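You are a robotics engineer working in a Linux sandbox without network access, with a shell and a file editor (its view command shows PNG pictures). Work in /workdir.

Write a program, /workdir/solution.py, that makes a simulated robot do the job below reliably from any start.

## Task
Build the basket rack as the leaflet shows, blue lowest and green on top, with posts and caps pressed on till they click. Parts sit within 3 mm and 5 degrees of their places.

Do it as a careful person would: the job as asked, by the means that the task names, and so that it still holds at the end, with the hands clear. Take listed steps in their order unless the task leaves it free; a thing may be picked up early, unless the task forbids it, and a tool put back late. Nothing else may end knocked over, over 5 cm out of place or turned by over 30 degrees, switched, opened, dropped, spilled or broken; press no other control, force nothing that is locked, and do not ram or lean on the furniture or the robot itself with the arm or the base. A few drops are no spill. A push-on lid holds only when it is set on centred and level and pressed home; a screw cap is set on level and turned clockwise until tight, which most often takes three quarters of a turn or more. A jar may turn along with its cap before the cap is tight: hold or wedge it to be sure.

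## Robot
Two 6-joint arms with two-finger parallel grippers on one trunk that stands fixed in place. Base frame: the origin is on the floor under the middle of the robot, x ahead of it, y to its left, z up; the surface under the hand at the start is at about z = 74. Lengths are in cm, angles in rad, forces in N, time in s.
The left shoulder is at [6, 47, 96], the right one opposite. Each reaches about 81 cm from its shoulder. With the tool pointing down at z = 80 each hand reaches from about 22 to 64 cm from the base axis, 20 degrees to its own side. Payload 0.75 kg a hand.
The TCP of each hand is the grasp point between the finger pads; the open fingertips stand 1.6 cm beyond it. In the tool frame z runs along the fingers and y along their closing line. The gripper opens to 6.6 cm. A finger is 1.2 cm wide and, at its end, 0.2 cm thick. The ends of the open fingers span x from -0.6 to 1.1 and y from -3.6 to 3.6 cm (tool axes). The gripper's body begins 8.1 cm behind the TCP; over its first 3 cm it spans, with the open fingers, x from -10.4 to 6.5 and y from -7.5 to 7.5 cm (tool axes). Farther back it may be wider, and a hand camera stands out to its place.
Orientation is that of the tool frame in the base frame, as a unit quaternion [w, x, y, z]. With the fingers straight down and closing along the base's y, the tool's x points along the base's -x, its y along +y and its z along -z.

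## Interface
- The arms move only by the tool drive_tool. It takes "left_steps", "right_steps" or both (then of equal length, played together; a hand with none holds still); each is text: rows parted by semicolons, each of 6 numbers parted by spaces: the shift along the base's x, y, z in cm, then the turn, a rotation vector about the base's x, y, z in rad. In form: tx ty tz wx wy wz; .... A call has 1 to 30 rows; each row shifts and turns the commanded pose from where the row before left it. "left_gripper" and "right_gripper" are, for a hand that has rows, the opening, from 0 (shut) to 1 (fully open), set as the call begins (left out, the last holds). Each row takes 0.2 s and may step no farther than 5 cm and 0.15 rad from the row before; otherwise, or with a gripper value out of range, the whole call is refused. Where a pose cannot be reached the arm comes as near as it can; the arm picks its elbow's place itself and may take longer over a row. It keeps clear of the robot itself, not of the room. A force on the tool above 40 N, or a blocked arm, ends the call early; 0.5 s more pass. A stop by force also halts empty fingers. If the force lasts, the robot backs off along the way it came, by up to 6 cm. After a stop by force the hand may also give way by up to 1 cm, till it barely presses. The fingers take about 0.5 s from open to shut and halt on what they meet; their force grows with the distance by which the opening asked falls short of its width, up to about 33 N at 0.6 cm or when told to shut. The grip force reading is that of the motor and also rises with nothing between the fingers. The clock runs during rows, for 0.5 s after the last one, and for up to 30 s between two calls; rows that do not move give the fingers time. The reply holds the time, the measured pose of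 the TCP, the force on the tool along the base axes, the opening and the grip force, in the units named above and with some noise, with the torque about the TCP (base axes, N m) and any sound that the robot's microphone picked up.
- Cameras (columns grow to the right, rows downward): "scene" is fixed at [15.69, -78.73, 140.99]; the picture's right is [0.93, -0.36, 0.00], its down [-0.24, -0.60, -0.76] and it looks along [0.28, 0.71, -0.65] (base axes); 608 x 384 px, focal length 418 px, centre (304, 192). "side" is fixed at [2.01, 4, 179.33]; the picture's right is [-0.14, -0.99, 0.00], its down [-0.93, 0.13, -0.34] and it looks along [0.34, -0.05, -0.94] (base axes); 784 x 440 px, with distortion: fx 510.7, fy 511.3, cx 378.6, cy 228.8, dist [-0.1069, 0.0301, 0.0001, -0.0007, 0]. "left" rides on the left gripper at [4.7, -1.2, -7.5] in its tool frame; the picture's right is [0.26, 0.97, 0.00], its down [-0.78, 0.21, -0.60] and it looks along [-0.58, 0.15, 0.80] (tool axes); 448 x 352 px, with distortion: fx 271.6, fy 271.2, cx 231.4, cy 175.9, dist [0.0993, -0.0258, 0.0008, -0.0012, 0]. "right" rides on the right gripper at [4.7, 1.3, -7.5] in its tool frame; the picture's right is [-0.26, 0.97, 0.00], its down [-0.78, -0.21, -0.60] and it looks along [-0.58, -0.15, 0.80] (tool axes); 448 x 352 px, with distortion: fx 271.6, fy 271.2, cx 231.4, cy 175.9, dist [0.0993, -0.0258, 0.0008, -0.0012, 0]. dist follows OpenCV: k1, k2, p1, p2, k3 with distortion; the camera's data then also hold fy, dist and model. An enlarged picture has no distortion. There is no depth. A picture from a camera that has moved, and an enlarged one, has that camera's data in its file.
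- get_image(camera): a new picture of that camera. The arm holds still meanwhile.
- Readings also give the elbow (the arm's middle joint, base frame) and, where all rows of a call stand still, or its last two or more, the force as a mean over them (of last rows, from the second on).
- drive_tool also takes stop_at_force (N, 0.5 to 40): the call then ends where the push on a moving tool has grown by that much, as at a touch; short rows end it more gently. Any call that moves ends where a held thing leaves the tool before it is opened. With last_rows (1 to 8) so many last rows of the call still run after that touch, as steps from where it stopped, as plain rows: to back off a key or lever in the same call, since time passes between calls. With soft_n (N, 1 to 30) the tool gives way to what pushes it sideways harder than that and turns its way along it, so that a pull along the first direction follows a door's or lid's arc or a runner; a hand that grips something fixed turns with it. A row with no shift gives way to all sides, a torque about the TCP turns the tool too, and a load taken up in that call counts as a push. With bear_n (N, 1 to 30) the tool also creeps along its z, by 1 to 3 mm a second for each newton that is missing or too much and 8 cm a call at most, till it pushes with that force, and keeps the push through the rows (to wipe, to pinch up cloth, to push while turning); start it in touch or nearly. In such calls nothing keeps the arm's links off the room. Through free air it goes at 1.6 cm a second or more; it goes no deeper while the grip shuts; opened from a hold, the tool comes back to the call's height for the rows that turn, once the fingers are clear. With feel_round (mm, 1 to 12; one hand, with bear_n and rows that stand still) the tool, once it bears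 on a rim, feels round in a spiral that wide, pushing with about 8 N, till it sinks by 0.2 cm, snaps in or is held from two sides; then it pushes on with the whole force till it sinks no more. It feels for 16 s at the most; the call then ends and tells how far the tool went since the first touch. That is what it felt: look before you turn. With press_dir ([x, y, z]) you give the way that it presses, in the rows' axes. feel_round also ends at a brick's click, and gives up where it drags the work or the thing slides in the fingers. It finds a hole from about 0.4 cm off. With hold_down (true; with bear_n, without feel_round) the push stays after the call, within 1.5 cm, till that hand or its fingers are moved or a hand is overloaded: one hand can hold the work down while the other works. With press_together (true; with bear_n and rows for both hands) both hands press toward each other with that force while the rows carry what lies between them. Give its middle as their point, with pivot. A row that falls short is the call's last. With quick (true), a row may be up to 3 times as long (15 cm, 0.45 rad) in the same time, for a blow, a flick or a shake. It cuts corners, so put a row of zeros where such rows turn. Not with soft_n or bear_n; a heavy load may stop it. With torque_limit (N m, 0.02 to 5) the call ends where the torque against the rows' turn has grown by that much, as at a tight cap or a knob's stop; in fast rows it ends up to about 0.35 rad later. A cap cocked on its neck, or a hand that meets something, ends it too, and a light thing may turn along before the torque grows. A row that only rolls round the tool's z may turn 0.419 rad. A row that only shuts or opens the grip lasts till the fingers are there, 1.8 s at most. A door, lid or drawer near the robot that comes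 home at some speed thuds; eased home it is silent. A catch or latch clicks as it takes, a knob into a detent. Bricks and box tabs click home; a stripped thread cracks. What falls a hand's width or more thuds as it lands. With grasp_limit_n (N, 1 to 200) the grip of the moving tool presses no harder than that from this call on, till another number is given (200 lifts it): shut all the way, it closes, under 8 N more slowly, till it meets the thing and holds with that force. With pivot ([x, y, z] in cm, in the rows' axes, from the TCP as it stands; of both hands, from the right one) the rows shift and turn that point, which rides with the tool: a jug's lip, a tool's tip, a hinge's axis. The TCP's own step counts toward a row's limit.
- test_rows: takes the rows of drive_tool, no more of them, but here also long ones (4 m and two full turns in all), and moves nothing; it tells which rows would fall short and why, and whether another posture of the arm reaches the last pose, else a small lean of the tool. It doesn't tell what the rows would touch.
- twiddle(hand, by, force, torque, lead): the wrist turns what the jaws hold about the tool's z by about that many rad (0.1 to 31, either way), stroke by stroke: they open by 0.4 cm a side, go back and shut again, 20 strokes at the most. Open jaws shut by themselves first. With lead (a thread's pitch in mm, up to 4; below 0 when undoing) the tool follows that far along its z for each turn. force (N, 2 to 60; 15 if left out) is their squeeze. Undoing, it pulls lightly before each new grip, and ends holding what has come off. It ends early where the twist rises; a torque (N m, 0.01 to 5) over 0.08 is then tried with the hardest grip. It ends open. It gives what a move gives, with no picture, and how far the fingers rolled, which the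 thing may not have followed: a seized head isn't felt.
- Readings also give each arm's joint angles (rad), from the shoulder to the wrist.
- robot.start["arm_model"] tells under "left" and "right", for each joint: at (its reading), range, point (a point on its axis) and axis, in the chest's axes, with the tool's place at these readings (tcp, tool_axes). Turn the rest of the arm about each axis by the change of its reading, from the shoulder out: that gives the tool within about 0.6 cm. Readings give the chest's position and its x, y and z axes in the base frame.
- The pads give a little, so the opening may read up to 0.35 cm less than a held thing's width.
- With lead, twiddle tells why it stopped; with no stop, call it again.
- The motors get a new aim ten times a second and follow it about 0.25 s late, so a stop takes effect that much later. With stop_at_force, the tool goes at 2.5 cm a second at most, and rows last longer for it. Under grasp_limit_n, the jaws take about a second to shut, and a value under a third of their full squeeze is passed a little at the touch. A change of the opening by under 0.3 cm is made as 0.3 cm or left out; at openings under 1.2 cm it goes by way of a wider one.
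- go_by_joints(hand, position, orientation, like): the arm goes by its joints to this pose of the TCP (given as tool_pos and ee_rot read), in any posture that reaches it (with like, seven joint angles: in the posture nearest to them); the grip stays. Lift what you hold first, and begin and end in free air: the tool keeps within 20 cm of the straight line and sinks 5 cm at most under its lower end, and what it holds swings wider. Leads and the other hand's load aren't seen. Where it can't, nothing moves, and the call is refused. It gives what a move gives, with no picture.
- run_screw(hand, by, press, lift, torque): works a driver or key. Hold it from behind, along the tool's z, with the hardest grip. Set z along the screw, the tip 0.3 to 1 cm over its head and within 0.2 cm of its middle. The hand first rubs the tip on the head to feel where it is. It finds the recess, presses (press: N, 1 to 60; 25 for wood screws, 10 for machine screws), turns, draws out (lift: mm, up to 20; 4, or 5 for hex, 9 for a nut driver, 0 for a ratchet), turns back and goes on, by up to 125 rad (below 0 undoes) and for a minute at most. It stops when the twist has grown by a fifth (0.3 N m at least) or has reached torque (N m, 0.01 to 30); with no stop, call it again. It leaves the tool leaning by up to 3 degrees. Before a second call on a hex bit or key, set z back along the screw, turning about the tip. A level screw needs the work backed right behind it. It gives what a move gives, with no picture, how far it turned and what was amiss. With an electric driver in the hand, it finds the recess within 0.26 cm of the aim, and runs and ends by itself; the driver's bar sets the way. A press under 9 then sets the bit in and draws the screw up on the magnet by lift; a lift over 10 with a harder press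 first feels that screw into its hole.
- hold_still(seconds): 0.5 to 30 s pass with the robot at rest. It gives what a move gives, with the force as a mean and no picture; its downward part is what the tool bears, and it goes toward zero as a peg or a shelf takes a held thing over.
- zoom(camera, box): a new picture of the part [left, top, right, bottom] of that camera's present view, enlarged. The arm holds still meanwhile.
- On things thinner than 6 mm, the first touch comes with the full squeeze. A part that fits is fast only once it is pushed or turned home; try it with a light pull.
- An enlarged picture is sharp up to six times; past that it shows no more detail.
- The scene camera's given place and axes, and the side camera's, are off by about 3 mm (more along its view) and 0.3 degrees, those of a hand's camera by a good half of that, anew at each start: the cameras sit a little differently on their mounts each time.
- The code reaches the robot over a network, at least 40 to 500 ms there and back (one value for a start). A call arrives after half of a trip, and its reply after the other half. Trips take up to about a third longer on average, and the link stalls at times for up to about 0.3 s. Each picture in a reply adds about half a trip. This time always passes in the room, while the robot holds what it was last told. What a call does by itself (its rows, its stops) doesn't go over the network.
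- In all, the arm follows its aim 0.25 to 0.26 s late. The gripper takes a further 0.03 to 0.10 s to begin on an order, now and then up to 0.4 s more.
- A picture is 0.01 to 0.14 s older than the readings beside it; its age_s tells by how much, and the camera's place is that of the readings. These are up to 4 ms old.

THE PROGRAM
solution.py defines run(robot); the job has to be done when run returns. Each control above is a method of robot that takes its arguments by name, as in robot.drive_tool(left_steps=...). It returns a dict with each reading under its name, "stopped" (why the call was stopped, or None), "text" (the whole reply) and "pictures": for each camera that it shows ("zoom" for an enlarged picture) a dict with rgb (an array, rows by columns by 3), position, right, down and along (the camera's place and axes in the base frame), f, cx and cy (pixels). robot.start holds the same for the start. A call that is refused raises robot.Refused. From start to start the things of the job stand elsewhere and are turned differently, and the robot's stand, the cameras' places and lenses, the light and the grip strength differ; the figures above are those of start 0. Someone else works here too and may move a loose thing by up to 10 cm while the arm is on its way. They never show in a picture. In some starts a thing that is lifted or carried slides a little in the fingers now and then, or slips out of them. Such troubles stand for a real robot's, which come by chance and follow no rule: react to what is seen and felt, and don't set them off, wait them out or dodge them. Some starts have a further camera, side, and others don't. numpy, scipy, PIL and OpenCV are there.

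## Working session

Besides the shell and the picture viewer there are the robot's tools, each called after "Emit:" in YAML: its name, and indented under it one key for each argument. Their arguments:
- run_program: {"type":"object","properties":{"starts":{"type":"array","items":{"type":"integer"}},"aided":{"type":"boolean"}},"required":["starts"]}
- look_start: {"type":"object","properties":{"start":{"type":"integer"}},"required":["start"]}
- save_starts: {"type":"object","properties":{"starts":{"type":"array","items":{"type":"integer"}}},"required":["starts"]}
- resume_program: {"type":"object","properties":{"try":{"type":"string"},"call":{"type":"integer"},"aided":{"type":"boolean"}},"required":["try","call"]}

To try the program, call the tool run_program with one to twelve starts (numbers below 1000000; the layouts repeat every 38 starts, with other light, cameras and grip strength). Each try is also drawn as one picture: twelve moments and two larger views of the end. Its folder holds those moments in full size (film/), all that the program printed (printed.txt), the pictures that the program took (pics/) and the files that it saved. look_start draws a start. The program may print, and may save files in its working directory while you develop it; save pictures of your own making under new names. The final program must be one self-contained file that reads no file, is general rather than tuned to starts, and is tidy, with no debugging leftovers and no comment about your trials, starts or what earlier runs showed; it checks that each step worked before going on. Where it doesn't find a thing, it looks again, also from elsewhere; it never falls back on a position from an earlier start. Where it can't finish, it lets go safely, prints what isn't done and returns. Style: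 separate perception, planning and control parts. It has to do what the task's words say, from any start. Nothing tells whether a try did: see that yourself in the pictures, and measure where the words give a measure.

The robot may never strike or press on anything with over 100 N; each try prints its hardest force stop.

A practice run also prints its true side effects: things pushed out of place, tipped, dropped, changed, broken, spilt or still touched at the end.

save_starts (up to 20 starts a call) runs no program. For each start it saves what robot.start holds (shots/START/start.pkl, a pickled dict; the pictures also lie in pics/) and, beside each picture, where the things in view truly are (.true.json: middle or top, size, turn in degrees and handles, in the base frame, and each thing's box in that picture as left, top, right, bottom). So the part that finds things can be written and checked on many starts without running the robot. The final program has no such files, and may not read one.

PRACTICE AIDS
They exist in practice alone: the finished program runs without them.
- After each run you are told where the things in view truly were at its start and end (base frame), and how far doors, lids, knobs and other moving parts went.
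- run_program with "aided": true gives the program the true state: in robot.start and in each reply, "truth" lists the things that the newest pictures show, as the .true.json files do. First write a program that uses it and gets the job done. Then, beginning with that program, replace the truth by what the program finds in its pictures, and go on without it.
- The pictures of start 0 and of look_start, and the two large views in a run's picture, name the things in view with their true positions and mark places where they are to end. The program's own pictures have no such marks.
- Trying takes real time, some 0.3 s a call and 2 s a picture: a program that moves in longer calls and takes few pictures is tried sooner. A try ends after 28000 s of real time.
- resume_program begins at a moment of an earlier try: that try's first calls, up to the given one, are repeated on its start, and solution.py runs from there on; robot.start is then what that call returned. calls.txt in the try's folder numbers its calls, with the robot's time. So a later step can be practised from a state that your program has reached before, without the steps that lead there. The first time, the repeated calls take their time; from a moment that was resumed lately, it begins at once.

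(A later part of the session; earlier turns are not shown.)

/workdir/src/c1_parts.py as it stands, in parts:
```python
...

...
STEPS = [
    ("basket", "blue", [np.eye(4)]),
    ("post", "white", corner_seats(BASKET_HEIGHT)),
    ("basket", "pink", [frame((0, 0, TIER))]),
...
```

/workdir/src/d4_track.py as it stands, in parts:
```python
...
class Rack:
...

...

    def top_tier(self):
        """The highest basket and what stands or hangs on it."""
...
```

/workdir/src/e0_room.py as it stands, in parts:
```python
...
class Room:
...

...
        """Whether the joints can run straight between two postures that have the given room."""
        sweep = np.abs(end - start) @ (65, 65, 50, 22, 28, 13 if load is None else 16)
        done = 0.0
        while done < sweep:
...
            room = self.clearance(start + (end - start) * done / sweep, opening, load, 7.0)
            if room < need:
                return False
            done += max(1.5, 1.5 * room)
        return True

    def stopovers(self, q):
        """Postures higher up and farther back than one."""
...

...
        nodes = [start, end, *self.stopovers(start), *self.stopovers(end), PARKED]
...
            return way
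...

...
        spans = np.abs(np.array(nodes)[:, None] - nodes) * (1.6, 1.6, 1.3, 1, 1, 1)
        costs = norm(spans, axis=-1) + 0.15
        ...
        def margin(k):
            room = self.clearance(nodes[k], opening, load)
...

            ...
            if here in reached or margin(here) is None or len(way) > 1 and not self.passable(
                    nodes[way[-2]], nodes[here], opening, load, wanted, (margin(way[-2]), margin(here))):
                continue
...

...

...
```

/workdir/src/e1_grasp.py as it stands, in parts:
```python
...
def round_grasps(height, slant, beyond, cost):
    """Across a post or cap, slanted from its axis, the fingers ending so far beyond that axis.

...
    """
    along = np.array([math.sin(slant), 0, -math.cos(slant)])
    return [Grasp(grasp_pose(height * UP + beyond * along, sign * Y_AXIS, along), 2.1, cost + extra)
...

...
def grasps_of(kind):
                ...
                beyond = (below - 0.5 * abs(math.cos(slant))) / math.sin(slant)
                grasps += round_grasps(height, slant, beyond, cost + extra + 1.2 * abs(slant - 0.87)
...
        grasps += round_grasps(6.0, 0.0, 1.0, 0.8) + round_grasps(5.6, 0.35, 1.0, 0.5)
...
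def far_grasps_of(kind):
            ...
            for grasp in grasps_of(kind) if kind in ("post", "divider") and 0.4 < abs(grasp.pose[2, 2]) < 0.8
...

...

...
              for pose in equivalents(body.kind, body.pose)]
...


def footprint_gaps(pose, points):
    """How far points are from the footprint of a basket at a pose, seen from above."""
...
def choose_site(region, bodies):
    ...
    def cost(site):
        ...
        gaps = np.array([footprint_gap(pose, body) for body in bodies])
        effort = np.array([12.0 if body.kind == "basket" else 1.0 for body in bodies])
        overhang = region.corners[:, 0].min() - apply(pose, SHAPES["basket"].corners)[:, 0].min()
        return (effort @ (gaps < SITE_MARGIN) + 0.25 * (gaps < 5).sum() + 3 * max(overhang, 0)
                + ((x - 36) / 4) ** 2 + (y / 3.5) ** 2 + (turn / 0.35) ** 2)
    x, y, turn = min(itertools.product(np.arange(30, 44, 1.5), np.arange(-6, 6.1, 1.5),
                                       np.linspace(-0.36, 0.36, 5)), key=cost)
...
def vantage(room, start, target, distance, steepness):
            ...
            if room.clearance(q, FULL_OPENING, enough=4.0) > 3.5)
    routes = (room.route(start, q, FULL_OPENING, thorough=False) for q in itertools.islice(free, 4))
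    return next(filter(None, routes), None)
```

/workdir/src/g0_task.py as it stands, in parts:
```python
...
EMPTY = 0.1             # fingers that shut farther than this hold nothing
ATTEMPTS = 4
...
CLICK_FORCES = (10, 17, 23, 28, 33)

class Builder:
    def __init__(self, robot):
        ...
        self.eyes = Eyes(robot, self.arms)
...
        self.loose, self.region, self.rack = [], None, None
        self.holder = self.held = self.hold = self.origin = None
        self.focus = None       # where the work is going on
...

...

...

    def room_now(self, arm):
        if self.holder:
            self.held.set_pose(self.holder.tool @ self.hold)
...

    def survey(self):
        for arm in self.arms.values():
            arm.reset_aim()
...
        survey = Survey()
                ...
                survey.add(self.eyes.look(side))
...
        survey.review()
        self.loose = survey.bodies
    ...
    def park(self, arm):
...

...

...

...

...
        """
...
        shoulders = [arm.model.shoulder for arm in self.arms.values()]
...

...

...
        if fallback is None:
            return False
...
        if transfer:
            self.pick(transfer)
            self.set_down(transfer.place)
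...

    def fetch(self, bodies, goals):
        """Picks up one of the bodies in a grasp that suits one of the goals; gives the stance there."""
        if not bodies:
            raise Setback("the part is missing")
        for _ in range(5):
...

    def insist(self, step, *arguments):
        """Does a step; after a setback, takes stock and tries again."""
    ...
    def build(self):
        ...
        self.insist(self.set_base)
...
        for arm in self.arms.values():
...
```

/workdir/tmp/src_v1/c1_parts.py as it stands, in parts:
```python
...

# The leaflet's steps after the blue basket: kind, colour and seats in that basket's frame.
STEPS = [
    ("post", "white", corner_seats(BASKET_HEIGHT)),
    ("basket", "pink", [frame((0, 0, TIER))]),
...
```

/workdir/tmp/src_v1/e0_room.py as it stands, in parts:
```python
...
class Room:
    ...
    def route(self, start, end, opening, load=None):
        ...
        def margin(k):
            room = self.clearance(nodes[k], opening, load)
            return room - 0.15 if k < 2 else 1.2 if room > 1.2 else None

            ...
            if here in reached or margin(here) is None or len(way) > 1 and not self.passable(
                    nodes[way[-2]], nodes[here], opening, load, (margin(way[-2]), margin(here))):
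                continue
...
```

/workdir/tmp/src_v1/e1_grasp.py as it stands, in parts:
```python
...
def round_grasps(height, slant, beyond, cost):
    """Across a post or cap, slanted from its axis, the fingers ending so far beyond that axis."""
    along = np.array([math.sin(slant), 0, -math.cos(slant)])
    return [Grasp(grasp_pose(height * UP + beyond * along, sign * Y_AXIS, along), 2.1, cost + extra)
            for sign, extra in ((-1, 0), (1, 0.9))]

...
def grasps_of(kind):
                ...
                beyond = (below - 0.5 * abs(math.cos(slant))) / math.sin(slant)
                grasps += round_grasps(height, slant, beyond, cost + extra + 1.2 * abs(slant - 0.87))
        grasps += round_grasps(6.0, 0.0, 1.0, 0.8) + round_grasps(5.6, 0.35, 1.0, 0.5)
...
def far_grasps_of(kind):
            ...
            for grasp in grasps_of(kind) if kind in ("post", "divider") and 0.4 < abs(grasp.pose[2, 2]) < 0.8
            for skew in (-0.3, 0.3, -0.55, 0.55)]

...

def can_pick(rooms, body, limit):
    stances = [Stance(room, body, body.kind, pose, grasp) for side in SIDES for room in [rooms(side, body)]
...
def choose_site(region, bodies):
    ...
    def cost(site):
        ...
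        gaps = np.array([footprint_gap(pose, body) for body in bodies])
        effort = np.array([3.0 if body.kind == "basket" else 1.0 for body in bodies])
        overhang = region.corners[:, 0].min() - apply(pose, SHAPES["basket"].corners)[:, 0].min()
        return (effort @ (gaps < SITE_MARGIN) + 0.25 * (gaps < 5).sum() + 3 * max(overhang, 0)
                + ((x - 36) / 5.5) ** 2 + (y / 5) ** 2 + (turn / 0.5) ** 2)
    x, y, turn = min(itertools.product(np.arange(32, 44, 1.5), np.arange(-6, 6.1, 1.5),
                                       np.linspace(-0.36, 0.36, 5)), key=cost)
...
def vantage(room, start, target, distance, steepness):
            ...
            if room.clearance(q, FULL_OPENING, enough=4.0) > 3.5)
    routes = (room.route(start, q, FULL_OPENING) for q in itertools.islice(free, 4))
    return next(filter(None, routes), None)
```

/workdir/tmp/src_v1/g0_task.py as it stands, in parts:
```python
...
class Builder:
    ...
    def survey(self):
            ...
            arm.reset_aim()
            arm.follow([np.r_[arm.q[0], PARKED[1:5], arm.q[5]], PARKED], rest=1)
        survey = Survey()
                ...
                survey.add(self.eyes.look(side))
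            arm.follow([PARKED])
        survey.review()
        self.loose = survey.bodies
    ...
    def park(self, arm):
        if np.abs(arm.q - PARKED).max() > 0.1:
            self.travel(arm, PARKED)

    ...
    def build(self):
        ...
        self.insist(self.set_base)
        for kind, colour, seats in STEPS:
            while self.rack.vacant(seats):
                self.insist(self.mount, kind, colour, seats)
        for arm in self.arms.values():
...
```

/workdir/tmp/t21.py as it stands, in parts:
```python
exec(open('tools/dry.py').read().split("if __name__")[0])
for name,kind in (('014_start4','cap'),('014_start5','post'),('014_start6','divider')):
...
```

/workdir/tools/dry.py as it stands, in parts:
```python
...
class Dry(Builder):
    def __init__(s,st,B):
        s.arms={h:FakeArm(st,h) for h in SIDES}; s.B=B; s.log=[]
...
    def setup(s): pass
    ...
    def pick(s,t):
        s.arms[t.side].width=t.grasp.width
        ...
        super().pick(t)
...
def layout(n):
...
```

```bash
cd /workdir; python - <<'EOF'
def sub(p,*pairs):
    s=open(p).read()
    for a,b in pairs:
        if isinstance(a,tuple): i=s.index(a[0]); j=s.index(a[1],i) if a[1] else len(s); s=s[:i]+b+s[j:]
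        else: assert a in s,(p,a); s=s.replace(a,b)
    open(p,'w').write(s)
import inspect
open('tools/ed.py','w').write('''def sub(p,*pairs):
    """pairs: (old,new) or ((from,upto),new)"""
    s=open(p).read()
    for a,b in pairs:
        if isinstance(a,tuple): i=s.index(a[0]); j=s.index(a[1],i) if a[1] else len(s); s=s[:i]+b+s[j:]
        else: assert a in s,(p,a); s=s.replace(a,b)
    open(p,'w').write(s)
''')
sub('src/c1_parts.py',("# The leaflet's steps after the blue basket: kind, colour and seats in that basket's frame.\nSTEPS = [\n",
 "# The leaflet's steps: kind, colour and seats in the blue basket's frame.\nSTEPS = [\n    (\"basket\", \"blue\", [np.eye(4)]),\n"))
sub('src/e0_room.py',
 (("    def passable(","    def stopovers"),'''    def passable(self, start, end, opening, load, wanted, margins):
        """Whether the joints can run straight between two postures that have the given room."""
        sweep = np.abs(end - start) @ (65, 65, 50, 22, 28, 13 if load is None else 16)
        done = 0.0
        while done < sweep:
            need = min(wanted, margins[0] + wanted * done / 15, margins[1] + wanted * (sweep - done) / 15)
            room = self.clearance(start + (end - start) * done / sweep, opening, load, 7.0)
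            if room < need:
                return False
            done += max(1.5, 1.5 * room)
        return True

'''),
 (("    def route(","        spans ="),'''    def route(self, start, end, opening, load=None, thorough=True):
        """A way between two postures, or None; if need be a narrower one through scattered stopovers."""
        nodes = [start, end, *self.stopovers(start), *self.stopovers(end), PARKED]
        way = self.quickest(nodes, opening, load, 1.2)
        if way or not thorough:
            return way
        scatter = np.random.default_rng(0).normal(size=(30, 6)) * (4, 4, 5, 0.25, 0.25, 0.5) + np.r_[12 * UP, 0, 0, 0]
        more = [self.posture(nudged(self.model.true_tool(q), step)) for q in (start, end) for step in scatter]
        return self.quickest(nodes + [q for q in more if q is not None], opening, load, 0.6)

    def quickest(self, nodes, opening, load, wanted):
        """The quickest way from the first posture to the second by way of the others, or None."""
'''),
 ("return room - 0.15 if k < 2 else 1.2 if room > 1.2 else None","return room - 0.15 if k < 2 else wanted if room > wanted else None"),
 ("opening, load, (margin(way[-2]), margin(here))):","opening, load, wanted, (margin(way[-2]), margin(here))):"))
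open('src/e0_room.py','a').write('''

def parking_posture(model, eyes):
    """A raised posture in which an arm hides little of the work from cameras at the given places."""
    spots = np.array([*itertools.product((28, 42, 56), np.arange(-45, 46, 15), [TABLE]),
                      *itertools.product((28, 36, 44), (-12, 0, 12), (80, 92, 104))], float)

    def cost(q):
        solids = [*arm_solids(model, q), (finger_shape(FULL_OPENING), model.tool(q))]
        hidden = [np.any([shape.cast(apply(inverse(pose), eye), (spots - eye) @ pose[:3, :3])[0] < 1
                          for shape, pose in solids], 0) for eye in eyes]
        return np.sum(hidden) + norm(q - PARKED)
    return min((np.array([waist, lean, elbow, 0, bend, 0]) * model.signs for waist in (0, -0.35, -0.7)
                for lean, elbow, bend in ((-0.6, 1.6, 1.8), (-0.6, 2.3, 1.2), (-0.9, 2.2, 1.5))), key=cost)
''')
sub('src/e1_grasp.py',
 ("            for sign, extra in ((-1, 0), (1, 0.9))]","            for sign, extra in ((-1, 0), (1, 0.6 + 1.2 * slant))]"),
 ('''    """Across a post or cap, slanted from its axis, the fingers ending so far beyond that axis."""''',
  '''    """Across a post or cap, slanted from its axis, the fingers ending so far beyond that axis.

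    The grasp with the camera underneath costs more, since it shows less of the seat.
    """'''),
 ("cost + extra + 1.2 * abs(slant - 0.87))","cost + extra + 1.2 * abs(slant - 0.87)\n                                       + 3 * max(slant - QUARTER, 0))"),
 ("for skew in (-0.3, 0.3, -0.55, 0.55)]","for skew in (-0.3, 0.3, -0.55, 0.55, -0.8, 0.8)]"),
 ("3.0 if body.kind == \"basket\" else 1.0","12.0 if body.kind == \"basket\" else 1.0"),
 ("((x - 36) / 5.5) ** 2 + (y / 5) ** 2 + (turn / 0.5) ** 2)","((x - 36) / 4) ** 2 + (y / 3.5) ** 2 + (turn / 0.35) ** 2)"),
 ("np.arange(32, 44, 1.5)","np.arange(30, 44, 1.5)"),
 ("room.route(start, q, FULL_OPENING) for","room.route(start, q, FULL_OPENING, thorough=False) for"),
 (("def can_pick","def footprint_gaps"),'''def pick_cost(rooms, body, limit):
    """What it costs to pick up a body at best, up to a limit."""
    places = [(room, pose) for side in SIDES for room in [rooms(side, body)]
              for pose in equivalents(body.kind, body.pose)]
    for grasp in sorted(grasps_of(body.kind) + far_grasps_of(body.kind), key=lambda grasp: grasp.cost):
        if grasp.cost < limit:
            stances = [Stance(room, body, body.kind, pose, grasp) for room, pose in places]
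            stance = cheapest(stances, limit - grasp.cost)
            limit = grasp.cost + stance.cost if stance else limit
    return limit


'''))
sub('src/d4_track.py',("    def top_tier(self):",'''    def stage(self):
        """The number of the first of the leaflet's steps that isn't done."""
        return next((k for k, step in enumerate(STEPS) if self.vacant(step[2])), len(STEPS))

    def top_tier(self):'''))
sub('src/g0_task.py',
 ("        self.loose, self.region, self.rack = [], None, None\n","""        eyes = [placement.pose()[:3, 3] for placement in self.eyes.fixed.values()]
        self.parking = {side: parking_posture(arm.model, eyes) for side, arm in self.arms.items()}
        self.loose, self.region, self.rack = [], None, None
"""),
 (("    def room(","    def survey"),'''    def room_among(self, side, bodies, other_q):
        other = self.other(self.arms[side])
        solids = [*((body.shape, body.pose) for body in bodies), *arm_solids(other.model, other_q),
                  (finger_shape(other.opening), other.model.true_tool(other_q))]
        return Room(self.arms[side].model, solids, self.region)

    def room(self, side, without=None, stage=None):
        """An arm's room with the other parked: now, or at a later one of the leaflet's steps."""
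        bodies = self.scene
        if stage is not None:
            needed = [step[:2] for step in STEPS[stage:]]
            bodies = [body for body in self.loose if (body.kind, body.colour) in needed]
            bodies += [Body(kind, colour, self.rack.pose @ seat)
                       for kind, colour, seats in STEPS[:stage] for seat in seats]
        return self.room_among(side, [body for body in bodies if body is not without],
                               self.parking[self.other(self.arms[side]).side])

    def room_now(self, arm):
        if self.holder:
            self.held.set_pose(self.holder.tool @ self.hold)
        bodies = [body for body in self.scene if not (arm is self.holder and body is self.held)]
        return self.room_among(arm.side, bodies, self.other(arm).q)

'''),
 ("arm.q[5]], PARKED], rest=1)","arm.q[5]], PARKED, self.parking[arm.side]], rest=1)"),
 ("            arm.follow([PARKED])\n","            arm.follow([self.parking[side]])\n"),
 ("""        if np.abs(arm.q - PARKED).max() > 0.1:
            self.travel(arm, PARKED)""","""        if np.abs(arm.q - self.parking[arm.side]).max() > 0.1:
            self.travel(arm, self.parking[arm.side])"""),
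 (("    def set_aside(","    def insist"),'''    def turn_of(self, body):
        """The number of the step that a loose body is for, and the poses that it can take then."""
        return next((k, [self.rack.pose @ seat for seat in self.rack.vacant(seats)])
                    for k, (kind, colour, seats) in enumerate(STEPS)
                    if (kind, colour) == (body.kind, body.colour) and self.rack.vacant(seats))

    def set_aside(self, body, goals=None, leave=False):
        """Moves a body to a free spot from which it can go to its seat; tells whether it could.

        Given goals, no other spot will do. With leave, its present place has to end up free.
        """
        others = [other for other in self.scene if leave or other is not body]
        shoulders = [arm.model.shoulder for arm in self.arms.values()]
        spots = list(free_spots(self.region, self.rack.pose, body, others, shoulders))
        stage, seats = self.turn_of(body)

        def serves(pose):
            return plan_transfer(lambda side, _: self.room(side, body, None if goals else stage),
                                 [Body(body.kind, body.colour, pose)], goals or seats, HANDY - 1)

        grasps = grasps_of(body.kind) + far_grasps_of(body.kind)
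        fallback = plan_transfer(self.room, [body], sum(spots[:12], []), UTMOST, grasps)
        if fallback is None:
            return False
        serving = filter(None, (list(filter(serves, spot)) for spot in spots))
        transfers = (plan_transfer(self.room, [body], poses, fallback.cost + 2.5, grasps) for poses in serving)
        transfer = next(filter(None, transfers), None if goals else fallback)
        if transfer:
            self.pick(transfer)
            self.set_down(transfer.place)
        return transfer is not None

    def fetch(self, bodies, goals):
        """Picks up one of the bodies in a grasp that suits one of the goals; gives the stance there."""
        if not bodies:
            raise Setback("the part is missing")
        for _ in range(5):
            transfer = plan_transfer(self.room, bodies, goals, HANDY)
            bodies = sorted(bodies, key=lambda body: 0 if transfer else pick_cost(self.room, body, HANDY))
            if transfer is None and self.set_aside(bodies[0], goals):
                transfer = plan_transfer(self.room, bodies[:1], goals, UTMOST)
            transfer = transfer or plan_transfer(self.room, bodies, goals, UTMOST)
            if transfer:
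                self.pick(transfer)
                return transfer.place
            nearest = sorted(self.loose, key=lambda body: (
                body not in bodies, norm(body.middle - bodies[0].middle) - body.shape.radius))
            if not any(self.set_aside(body, leave=True) for body in nearest[:len(bodies) + 4]):
                break
        raise Setback(f"no grasp on the {bodies[0].kind} is in reach")

    def in_the_way(self, body):
        """Whether a body lies where the rack is to stand, or will never again be as easy to reach."""
        stage = self.rack.stage()
        if stage == 0 and body.colour != "blue" and footprint_gap(self.rack.pose, body) < SITE_MARGIN - 0.3:
            return True
        if body.kind == "basket":
            return False
        later = UTMOST
        for k in range(stage, 1 + max(k for k, step in enumerate(STEPS) if step[0] == body.kind)):
            later = pick_cost(functools.partial(self.room, stage=k + 1), body, later)
            if later < HANDY:
                return False
        return pick_cost(self.room, body, later - 0.5) < later - 0.5

    def make_room(self):
        pending = list(filter(self.in_the_way, self.loose))
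        while moved := next(filter(self.set_aside, pending), None):
            pending.remove(moved)

    def set_base(self):
        self.make_room()
        stance = self.fetch(self.parts("basket", "blue"), [self.rack.pose])
        blue = self.held
        self.set_down(stance)
        self.loose.remove(blue)
        self.rack.move(blue.pose)
        self.rack.add(blue, np.eye(4))

    def mount(self):
        """Puts the next part on the rack; of several seats, those farthest off come first."""
        kind, colour, all_seats = STEPS[self.rack.stage()]
        seats = self.rack.vacant(all_seats)
        if len(seats) == len(all_seats):
            self.make_room()
        depths = [(self.rack.pose @ seat)[0, 3] for seat in seats]
        seats = [seat for seat, depth in zip(seats, depths) if depth > max(depths) - 8]
        stance = self.fetch(self.parts(kind, colour), [self.rack.pose @ seat for seat in seats])
        self.seat_held(stance, seats[stance.subject])

'''),
 ("""        for kind, colour, seats in STEPS:
            while self.rack.vacant(seats):
                self.insist(self.mount, kind, colour, seats)""","""        while self.rack.stage() < len(STEPS):
            self.insist(self.mount)"""),
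 ("ATTEMPTS = 4\n","ATTEMPTS = 4\nHANDY, UTMOST = 3.6, 18.0      # costs of a transfer that is taken at once, and of one that is still tried\n"))
sub('tools/dry.py',("s.holder=s.held=s.hold=None; s.setup()","s.holder=s.held=s.hold=None; s.parking={h:parking_posture(a.model,[np.array(p['position']) for c,p in st['pictures'].items() if c not in SIDES]) for h,a in s.arms.items()}"),
 ("def set_aside(s,b,g):","def set_aside(s,b,*g,**k):"),("super().set_aside(b,g); s.log.append('ASIDE %s->%s'%(n,f(b) if r else 'NO'))","super().set_aside(b,*g,**k); s.log.append('%d%s %s>%s'%(s.rack.stage(),'G' if g else 'L' if k else 'A',n,f(b).split('(')[1][:-1] if r else 'NO'))"),
 ("t.cost>3:","t.cost>3.6:"),("d=Dry(st,layout(n))","d=Dry(pickle.load(open(f'/workdir/shots/{n%100}/start.pkl','rb')),layout(n))"),
 ("    return B\n","    for b in B: b.set_pose(shifted(b.pose,np.array([.4,0,0]) if n<100 else np.r_[rng.normal(size=2)*.3,0]))\n    return B\n"))
EOF
(timeout 570 python tools/dry.py 0 1 2 3 4 5 6 7 8 9 > tmp/dry_a.txt 2>&1 & timeout 570 python tools/dry.py 10 11 12 13 14 15 16 17 18 19 > tmp/dry_b.txt 2>&1; wait); cat tmp/dry_a.txt tmp/dry_b.txt | sed 's/; 0A [a-z]*([-0-9,]*)>[-0-9,]\+/./g' | cut -c1-330
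```

```text
0 ok 12s cpu, 270s travel site(36,3)..; 1A post(29,-13)>45,-18; 7G cup(33,22)>44,28
1 ok 14s cpu, 306s travel site(38,0)..; 2A post(35,-18)>48,-40; 2A cap(29,-9)>36,-24; 2A cap(25,-11)>36,-30; 3G post(24,27)>46,38; 5G cap(24,-17)>46,-40
2 ok 9s cpu, 255s travel site(34,-6)...
3 ok 10s cpu, 297s travel site(36,2)...
4 ok 12s cpu, 285s travel site(34,2).....
5 ok 11s cpu, 259s travel site(34,0)..; 3G post(60,-23)>46,-26; post(68,22) l 5.4(2.7+0.1); 3G post(68,22)>45,31
6 ok 17s cpu, 274s travel site(36,-2)....; divider(67,-8) r 7.2(1.0+0.8); 3A divider(67,-8)>57,-7
7 ok 14s cpu, 256s travel site(36,0)..; 1A divider(23,-10)>54,-16; 2A post(53,11)>38,41
8 ok 13s cpu, 275s travel site(38,2)..; 2A post(33,15)>44,28
9 ok 20s cpu, 291s travel site(38,2); post(23,-8) r 3.8(0.9+0.1); 1A post(23,-8)>38,-34; 1G post(33,-25)>36,-25; 3G post(38,17)>42,25; 6G divider(25,17)>40,24
10 FAIL Setback('no grasp on the cup is in reach') in insist/mount/fetch 364s cpu, 297s travel site(36,-2)....; post(45,11) l 4.2(3.2+0.7); 1A post(45,11)>57,4; post(65,-19) r 5.6(2.7+0.0); 3G post(65,-19)>52,-22; 7G cup(42,34)>NO; 7L cup(42,34)>48,26; 7G cup(48,26)>NO; 7L cup(48,26)>39,30; 7G cup(39,30)>NO; 7L cup(39,30)>46,23;
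11 ok 13s cpu, 275s travel site(36,-3).....; 1A divider(37,10)>45,16; 6G divider(45,16)>40,23
12 ok 80s cpu, 336s travel site(36,0)...; 1A post(36,16)>36,17; post(55,-4) r 7.4(1.0+1.1); 1A post(55,-4)>36,-25; 2A post(36,17)>45,48; 7G cup(46,40)>NO; 7L cup(46,40)>52,2
13 ok 10s cpu, 271s travel site(38,0)...; 2A divider(23,-2)>45,-49
14 ok 11s cpu, 299s travel site(38,0)...; post(62,-4) r 7.1(1.1+0.1)...
15 ok 8s cpu, 252s travel site(36,0)...
16 ok 12s cpu, 260s travel site(36,3)..; post(60,14) l 4.6(1.9+0.1); 3G post(60,14)>44,28
17 ok 10s cpu, 294s travel site(40,0).; 1A post(30,-11)>48,-40; 2A cap(28,-2)>40,22; 3G post(30,27)>45,32; 6G divider(27,9)>42,24
18 FAIL Setback('no grasp on the post is in reach') in insist/mount/fetch 23s cpu, 176s travel site(36,-2)...; 1A post(32,16)>36,18; 3G post(65,-10)>NO; 3L post(65,-10)>NO; 3L green(60,-30)>NO; 3L cap(44,-25)>48,-43; 3G post(65,-10)>NO; 3L post(65,-10)>NO; 3L green(60,-30)>NO; 3L divider(35,-19)>40,-46; 3G post(65,-10)>NO; 3L po
19 ok 9s cpu, 242s travel site(38,0)..; 6G divider(30,-12)>40,-24
```

```bash
cd /workdir && ls && wc -l src/*.py exp/debug.py tools/*.py
```

```text
exp
pics
runs
shots
solution.py
src
start0
tmp
tools
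   106 src/a0_head.py
    69 src/b0_kin.py
    61 src/b1_model.py
   158 src/c0_shapes.py
   113 src/c1_parts.py
   383 src/d0_vision.py
   146 src/d1_detect.py
    96 src/d2_survey.py
    65 src/d3_eyes.py
   129 src/d4_track.py
   187 src/e0_room.py
   282 src/e1_grasp.py
   161 src/f0_control.py
   411 src/g0_task.py
   108 exp/debug.py
     6 tools/build.py
    59 tools/dry.py
     7 tools/ed.py
    16 tools/lay.py
    30 tools/lib.py
    12 tools/misses.py
    15 tools/mont.py
    27 tools/plotlay.py
    33 tools/resurvey.py
    20 tools/smoke.py
    10 tools/sum.py
  2710 total
```

```bash
cd /workdir && cat src/g0_task.py
```

```text
# =============================================================================
# The job
# =============================================================================

# Postures of the right arm that show the table and bring out its errors; mirrored for the left.
SURVEY_POSTURES = np.array([
    [0.39, 0.08, 1.97, 0.99, 0.38, 1.37], [-0.19, -0.40, 2.14, 0.71, 1.14, 1.57],
    [0.55, 0.22, 1.65, -0.03, 1.94, -0.04], [0.95, -0.03, 1.90, -0.05, 1.24, -0.86],
    [0.17, 0.06, 1.68, -0.46, 1.31, -1.66], [0.82, 0.55, 1.06, -0.59, 1.38, -1.29],
    [0.90, 0.49, 1.36, -0.92, 1.56, -1.77], [1.54, 0.05, 2.20, -1.20, 0.93, -1.60]])
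# Height above its seat at which a part first meets the rack.
ENTRY = {"post": PEG_LENGTH, "cap": PEG_LENGTH, "basket": PEG_LENGTH, "divider": 4.2, "cup": 1.45}
EMPTY = 0.1             # fingers that shut farther than this hold nothing
ATTEMPTS = 4
HANDY, UTMOST = 3.6, 18.0      # costs of a transfer that is taken at once, and of one that is still tried
CLICK_FORCES = (10, 17, 23, 28, 33)


class Builder:
    def __init__(self, robot):
        self.arms = {side: Arm(robot, side) for side in SIDES}
        self.eyes = Eyes(robot, self.arms)
        eyes = [placement.pose()[:3, 3] for placement in self.eyes.fixed.values()]
        self.parking = {side: parking_posture(arm.model, eyes) for side, arm in self.arms.items()}
        self.loose, self.region, self.rack = [], None, None
        self.holder = self.held = self.hold = self.origin = None
        self.focus = None       # where the work is going on

    # ---- What is where

    @property
    def scene(self):
        return [*self.loose, *self.rack.seats]

    def parts(self, kind, colour):
        return [body for body in self.loose if (body.kind, body.colour) == (kind, colour)]

    def other(self, arm):
        return next(other for other in self.arms.values() if other is not arm)

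    def room_among(self, side, bodies, other_q):
        other = self.other(self.arms[side])
        solids = [*((body.shape, body.pose) for body in bodies), *arm_solids(other.model, other_q),
                  (finger_shape(other.opening), other.model.true_tool(other_q))]
        return Room(self.arms[side].model, solids, self.region)

    def room(self, side, without=None, stage=None):
        """An arm's room with the other parked: now, or at a later one of the leaflet's steps."""
        bodies = self.scene
        if stage is not None:
            needed = [step[:2] for step in STEPS[stage:]]
            bodies = [body for body in self.loose if (body.kind, body.colour) in needed]
            bodies += [Body(kind, colour, self.rack.pose @ seat)
                       for kind, colour, seats in STEPS[:stage] for seat in seats]
        return self.room_among(side, [body for body in bodies if body is not without],
                               self.parking[self.other(self.arms[side]).side])

    def room_now(self, arm):
        if self.holder:
            self.held.set_pose(self.holder.tool @ self.hold)
        bodies = [body for body in self.scene if not (arm is self.holder and body is self.held)]
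        return self.room_among(arm.side, bodies, self.other(arm).q)

    def survey(self):
        for arm in self.arms.values():
            arm.reset_aim()
            arm.follow([np.r_[arm.q[0], PARKED[1:5], arm.q[5]], PARKED, self.parking[arm.side]], rest=1)
        survey = Survey()
        for name in self.eyes.fixed:
            survey.add(self.eyes.look(name), trusted=True)
        for side, arm in self.arms.items():
            for q in SURVEY_POSTURES:
                arm.follow([q * arm.model.signs], rest=1)
                survey.add(self.eyes.look(side))
            arm.follow([self.parking[side]])
        survey.review()
        self.loose = survey.bodies
        for body in self.loose:
            body.set_pose(body.pose)
        self.region = Region(self.loose)
        self.rack = Rack(choose_site(self.region, [body for body in self.loose if body.colour != "blue"]))

    def check_on(self, arm, body):
        """Fits a loose body anew as the arm sees it; a setback if it isn't there."""
        views = self.eyes.look_at([body], self.scene, [arm.side, *self.eyes.fixed])
        if refit_resting(views, body, self.scene, arm.side)[0] <= BORNE_OUT:
            raise Setback(f"the {body.kind} isn't where it was")

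    def views_of(self, spot, steepness):
        """Views of the surroundings of a spot, by the nearer hand and the fixed cameras."""
        arm = min(self.arms.values(), key=lambda arm: norm(arm.model.shoulder - spot))
        self.park(self.other(arm))
        self.watch(arm, spot, 30.0, steepness)
        around = spot + block((-17, 17), (-17, 17), (TABLE - spot[2], 5))
        return [view.frozen() for view in (self.eyes.look(arm.side),
                                           *(self.eyes.look(name, around) for name in self.eyes.fixed))]

    def take_stock(self):
        """Checks the parts round the focus, and searches farther and farther for any that are gone."""
        if self.rack.seats and not any(
                find_rack(self.views_of(self.rack.top_tier()[0].middle, steepness), self.rack, self.loose)
                for steepness in (1.0, 0.6)):
            raise Setback("the rack doesn't show")
        first = np.r_[self.focus[:2], TABLE]
        grid = np.array(list(itertools.product((28, 43, 58), np.arange(-52, 53, 21), [TABLE])), float)
        spots = [first, *(body.middle for body in self.rack.top_tier()[:1]),
                 *grid[np.argsort(norm(grid - first, axis=1))]]
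        for steepness, spot in itertools.product((1.0, 0.6), spots):
            views = self.views_of(spot, steepness)
            for body in list(self.loose):
                if norm(body.middle[:2] - spot[:2]) < 12 + body.shape.radius:
                    share, count = refit_resting(views, body, self.scene)
                    if share < 0.4 and count >= 12:
                        self.loose.remove(body)
            self.loose += find_strays(views, self.scene)
            if not missing_from(self.scene):
                return
        print("Not found:", ", ".join(f"{colour} {kind}" for kind, colour in missing_from(self.scene)))

    def measure_held(self, focus):
        arm, body = self.holder, self.held
        body.set_pose(arm.tool @ self.hold)
        views = self.eyes.look_at([body, *self.rack.top_tier()], self.scene, self.eyes.lenses, focus)
        body.set_pose(arm.tool @ self.hold)
        part_share, rack_share = fit_held(views, arm, body, self.rack, self.scene)
        if rack_share < 0.4:
            raise Setback("the rack isn't where it was")
        if part_share < 0.4:
            raise Setback(f"the {body.kind} doesn't show in the fingers")
        self.hold = inverse(arm.tool) @ body.pose

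    # ---- Moves

    def load(self, arm):
        return moved_probes(self.hold, part_probes(self.held.kind)) if arm is self.holder else None

    def travel(self, arm, q, opening=None):
        route = None if q is None else self.room_now(arm).route(arm.q, q, opening or arm.opening, self.load(arm))
        if route is None:
            raise Setback(f"the {arm.side} arm has no clear way")
        arm.follow(route, rest=1, opening=opening)

    def slide(self, arm, pose, pace=0.5):
        q, path = arm.q, []
        way = difference(pose, arm.tool)
        count = math.ceil(norm(way[:3]) / 2.2 + 1e-3)
        for k in range(count):
            q = arm.model.true_joints(nudged(arm.tool, way * (k + 1) / count), q)
            if q is None:
                raise Setback(f"the {arm.side} arm doesn't reach")
            path.append(q)
        arm.follow(path, pace, rest=1)

    def park(self, arm):
        if np.abs(arm.q - self.parking[arm.side]).max() > 0.1:
            self.travel(arm, self.parking[arm.side])

    def withdraw(self, arm):
        """Draws the hand away from what it is close to."""
        room = self.room_now(arm)

        def clearance(way):
            path = room.straight(arm.tool, shifted(arm.tool, way), 1.5)
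            return sum(room.clearance(q, arm.opening) for q in path) if path else -np.inf

        back = -arm.tool[:3, 2]
        ways = [UP] if arm is self.holder else [unit(UP + back), UP, back]
        way = max((STANDOFF * way for way in ways), key=clearance)
        if room.clearance(arm.q, arm.opening, self.load(arm)) < 2 and clearance(way) > -np.inf:
            self.slide(arm, shifted(arm.tool, way))

    def watch(self, arm, target, distance, steepness):
        """Turns an arm's camera on a point, if it can."""
        route = vantage(self.room_now(arm), arm.q, target, distance, steepness)
        if route:
            arm.follow(route, rest=1, opening=FULL_OPENING)
        return bool(route)

    def pick(self, transfer):
        arm, stance, grasp = self.arms[transfer.side], transfer.pick, transfer.grasp
        body, self.focus = stance.subject, stance.subject.middle
        self.park(self.other(arm))
        self.travel(arm, stance.room.posture(shifted(stance.tool, stance.way)), stance.opening)
        planned = body.pose
        self.check_on(arm, body)
        motion = body.pose @ inverse(planned)
        if body.kind == "cap" or body.pose[2, 2] > 0.9 and body.kind == "post":
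            motion = frame(body.pose[:3, 3] - planned[:3, 3])
        tool = motion @ stance.tool
        self.slide(arm, shifted(tool, 0.25 * UP))
        arm.nudge(tool)
        arm.settle(tool, 0.14, 2)
        arm.grip(0.0)
        width = arm.opening
        if not max(grasp.width - 0.4, EMPTY) < width < grasp.width + 0.1 + 2 * abs(grasp.skew):
            arm.grip(stance.opening)
            raise Setback(f"the fingers shut to {width:.2f} cm on the {body.kind}")
        self.holder, self.held, self.origin = arm, body, stance
        self.hold = inverse(arm.tool) @ tool @ inverse(grasp.pose)
        self.slide(arm, shifted(tool, stance.lift))

    def let_go(self, stance):
        arm = self.holder
        arm.grip(stance.opening)
        self.holder = self.held = None
        self.slide(arm, shifted(arm.tool, stance.way))

    def set_down(self, stance):
        arm, body = self.holder, self.held
        self.travel(arm, stance.room.posture(shifted(stance.tool, stance.lift)))
        self.focus = stance.tool[:3, 3]
        self.slide(arm, shifted(stance.tool, 0.6 * UP))
        if arm.lower(stance.tool, 0.6) > 0.8 and stance is not self.origin:
            raise Setback(f"something is under the {body.kind}")
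        body.set_pose(stance.tool @ inverse(stance.grasp.pose))
        self.let_go(stance)
        self.check_on(arm, body)

    def free_hands(self):
        """Brings the arms into free air, and puts a held part back where it was taken from."""
        if self.holder and self.holder.opening < EMPTY:
            self.focus = self.holder.tool[:3, 3]
            self.loose.remove(self.held)
            self.holder = self.held = None
        for arm in self.arms.values():
            self.withdraw(arm)
            arm.reset_aim()
        if self.holder:
            focus = self.focus
            self.set_down(self.origin)
            self.focus = focus

    # ---- Seating a part

    def seated_tool(self, stance, seat):
        """The tool pose that puts the held part on its seat, nearest to the planned one."""
        kind = self.held.kind
        pose = self.rack.pose @ seat
        if kind in ("post", "cap"):
            turn = inverse(pose) @ stance.tool @ self.hold
            pose = pose @ turn_z(math.atan2(turn[1, 0] - turn[0, 1], turn[0, 0] + turn[1, 1]))
        elif pose[:3, 0] @ stance.part_pose[:3, 0] < 0:
            pose = pose @ turn_z(math.pi)
        return pose @ inverse(self.hold)

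    def align(self, stance, seat, offset, tolerance):
        """Brings the held part to an offset from its seat, by sight; gives the seated tool pose."""
        arm = self.holder
        for _ in range(4):
            self.measure_held((self.rack.pose @ seat)[:3, 3])
            tool = self.seated_tool(stance, seat)
            error = norm(difference(shifted(tool, offset), arm.tool) * ERROR_WEIGHTS)
            if error > 0.5:
                self.slide(arm, shifted(tool, offset + 0.2 * UP), 0.3)
            arm.settle(shifted(tool, offset), tolerance)
            if error < 2.5 * tolerance:
                break
        return tool

    def seat_held(self, stance, seat):
        arm, body = self.holder, self.held
        kind, entry = body.kind, ENTRY[body.kind]
        fine = kind in ("divider", "cup")
        aside = 0.6 * -stance.part_pose[:3, 1] if kind == "cup" else np.zeros(3)
        self.focus = stance.part_pose[:3, 3]
        self.travel(arm, stance.room.posture(shifted(stance.tool, stance.lift)))
        if kind not in ("post", "cap"):
            self.watch(self.other(arm), self.focus + 3 * UP, 28.0, 0.6)
        if not fine:
            self.slide(arm, shifted(stance.tool, (entry + 1.5) * UP))
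        if kind == "cup":
            self.align(stance, seat, aside + (entry + 0.6) * UP, 0.2)
        for attempt in range(4):
            clicks = arm.clicks
            tool = self.align(stance, seat, (entry + 0.4) * UP, 0.06 if fine else 0.1)
            if arm.lower(shifted(tool, (entry - 0.7) * UP), 0.4 if fine else 0.6) < 0.3:
                if not fine:
                    break
                self.measure_held((self.rack.pose @ seat)[:3, 3])
                tool = self.seated_tool(stance, seat)
                if norm(difference(tool, arm.tool) * (1, 1, 0, 6, 6, 6)) < 0.35:
                    break
            self.slide(arm, shifted(arm.tool, 1.5 * UP), 0.3)
        else:
            raise Setback(f"the {kind} doesn't go into its seat")
        arm.lower(tool, 0.8)
        if kind in ("post", "cap") and arm.clicks == clicks and not arm.press(CLICK_FORCES):
            raise Setback(f"the {kind} doesn't click")
        if kind in ("basket", "divider"):
            arm.press((6,))
        self.loose.remove(body)
        self.rack.add(body, seat)
        self.let_go(stance)

    # ---- Choosing what to do

    def turn_of(self, body):
        """The number of the step that a loose body is for, and the poses that it can take then."""
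        return next((k, [self.rack.pose @ seat for seat in self.rack.vacant(seats)])
                    for k, (kind, colour, seats) in enumerate(STEPS)
                    if (kind, colour) == (body.kind, body.colour) and self.rack.vacant(seats))

    def set_aside(self, body, goals=None, leave=False):
        """Moves a body to a free spot from which it can go to its seat; tells whether it could.

        Given goals, no other spot will do. With leave, its present place has to end up free.
        """
        others = [other for other in self.scene if leave or other is not body]
        shoulders = [arm.model.shoulder for arm in self.arms.values()]
        spots = list(free_spots(self.region, self.rack.pose, body, others, shoulders))
        stage, seats = self.turn_of(body)

        def serves(pose):
            return plan_transfer(lambda side, _: self.room(side, body, None if goals else stage),
                                 [Body(body.kind, body.colour, pose)], goals or seats, HANDY - 1)

        grasps = grasps_of(body.kind) + far_grasps_of(body.kind)
        fallback = plan_transfer(self.room, [body], sum(spots[:12], []), UTMOST, grasps)
        if fallback is None:
            return False
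        serving = filter(None, (list(filter(serves, spot)) for spot in spots))
        transfers = (plan_transfer(self.room, [body], poses, fallback.cost + 2.5, grasps) for poses in serving)
        transfer = next(filter(None, transfers), None if goals else fallback)
        if transfer:
            self.pick(transfer)
            self.set_down(transfer.place)
        return transfer is not None

    def fetch(self, bodies, goals):
        """Picks up one of the bodies in a grasp that suits one of the goals; gives the stance there."""
        if not bodies:
            raise Setback("the part is missing")
        for _ in range(5):
            transfer = plan_transfer(self.room, bodies, goals, HANDY)
            bodies = sorted(bodies, key=lambda body: 0 if transfer else pick_cost(self.room, body, HANDY))
            if transfer is None and self.set_aside(bodies[0], goals):
                transfer = plan_transfer(self.room, bodies[:1], goals, UTMOST)
            transfer = transfer or plan_transfer(self.room, bodies, goals, UTMOST)
            if transfer:
                self.pick(transfer)
                return transfer.place
            nearest = sorted(self.loose, key=lambda body: (
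                body not in bodies, norm(body.middle - bodies[0].middle) - body.shape.radius))
            if not any(self.set_aside(body, leave=True) for body in nearest[:len(bodies) + 4]):
                break
        raise Setback(f"no grasp on the {bodies[0].kind} is in reach")

    def in_the_way(self, body):
        """Whether a body lies where the rack is to stand, or will never again be as easy to reach."""
        stage = self.rack.stage()
        if stage == 0 and body.colour != "blue" and footprint_gap(self.rack.pose, body) < SITE_MARGIN - 0.3:
            return True
        if body.kind == "basket":
            return False
        later = UTMOST
        for k in range(stage, 1 + max(k for k, step in enumerate(STEPS) if step[0] == body.kind)):
            later = pick_cost(functools.partial(self.room, stage=k + 1), body, later)
            if later < HANDY:
                return False
        return pick_cost(self.room, body, later - 0.5) < later - 0.5

    def make_room(self):
        pending = list(filter(self.in_the_way, self.loose))
        while moved := next(filter(self.set_aside, pending), None):
            pending.remove(moved)

    def set_base(self):
        self.make_room()
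        stance = self.fetch(self.parts("basket", "blue"), [self.rack.pose])
        blue = self.held
        self.set_down(stance)
        self.loose.remove(blue)
        self.rack.move(blue.pose)
        self.rack.add(blue, np.eye(4))

    def mount(self):
        """Puts the next part on the rack; of several seats, those farthest off come first."""
        kind, colour, all_seats = STEPS[self.rack.stage()]
        seats = self.rack.vacant(all_seats)
        if len(seats) == len(all_seats):
            self.make_room()
        depths = [(self.rack.pose @ seat)[0, 3] for seat in seats]
        seats = [seat for seat, depth in zip(seats, depths) if depth > max(depths) - 8]
        stance = self.fetch(self.parts(kind, colour), [self.rack.pose @ seat for seat in seats])
        self.seat_held(stance, seats[stance.subject])

    def insist(self, step, *arguments):
        """Does a step; after a setback, takes stock and tries again."""
        for attempt in range(ATTEMPTS):
            try:
                if attempt:
                    self.free_hands()
                    self.take_stock()
                return step(*arguments)
            except Setback as setback:
                print(f"Setback: {setback}")
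        raise Setback("too many setbacks")

    def build(self):
        self.survey()
        self.insist(self.set_base)
        while self.rack.stage() < len(STEPS):
            self.insist(self.mount)
        for arm in self.arms.values():
            self.park(arm)


def run(robot):
    Builder(robot).build()
```

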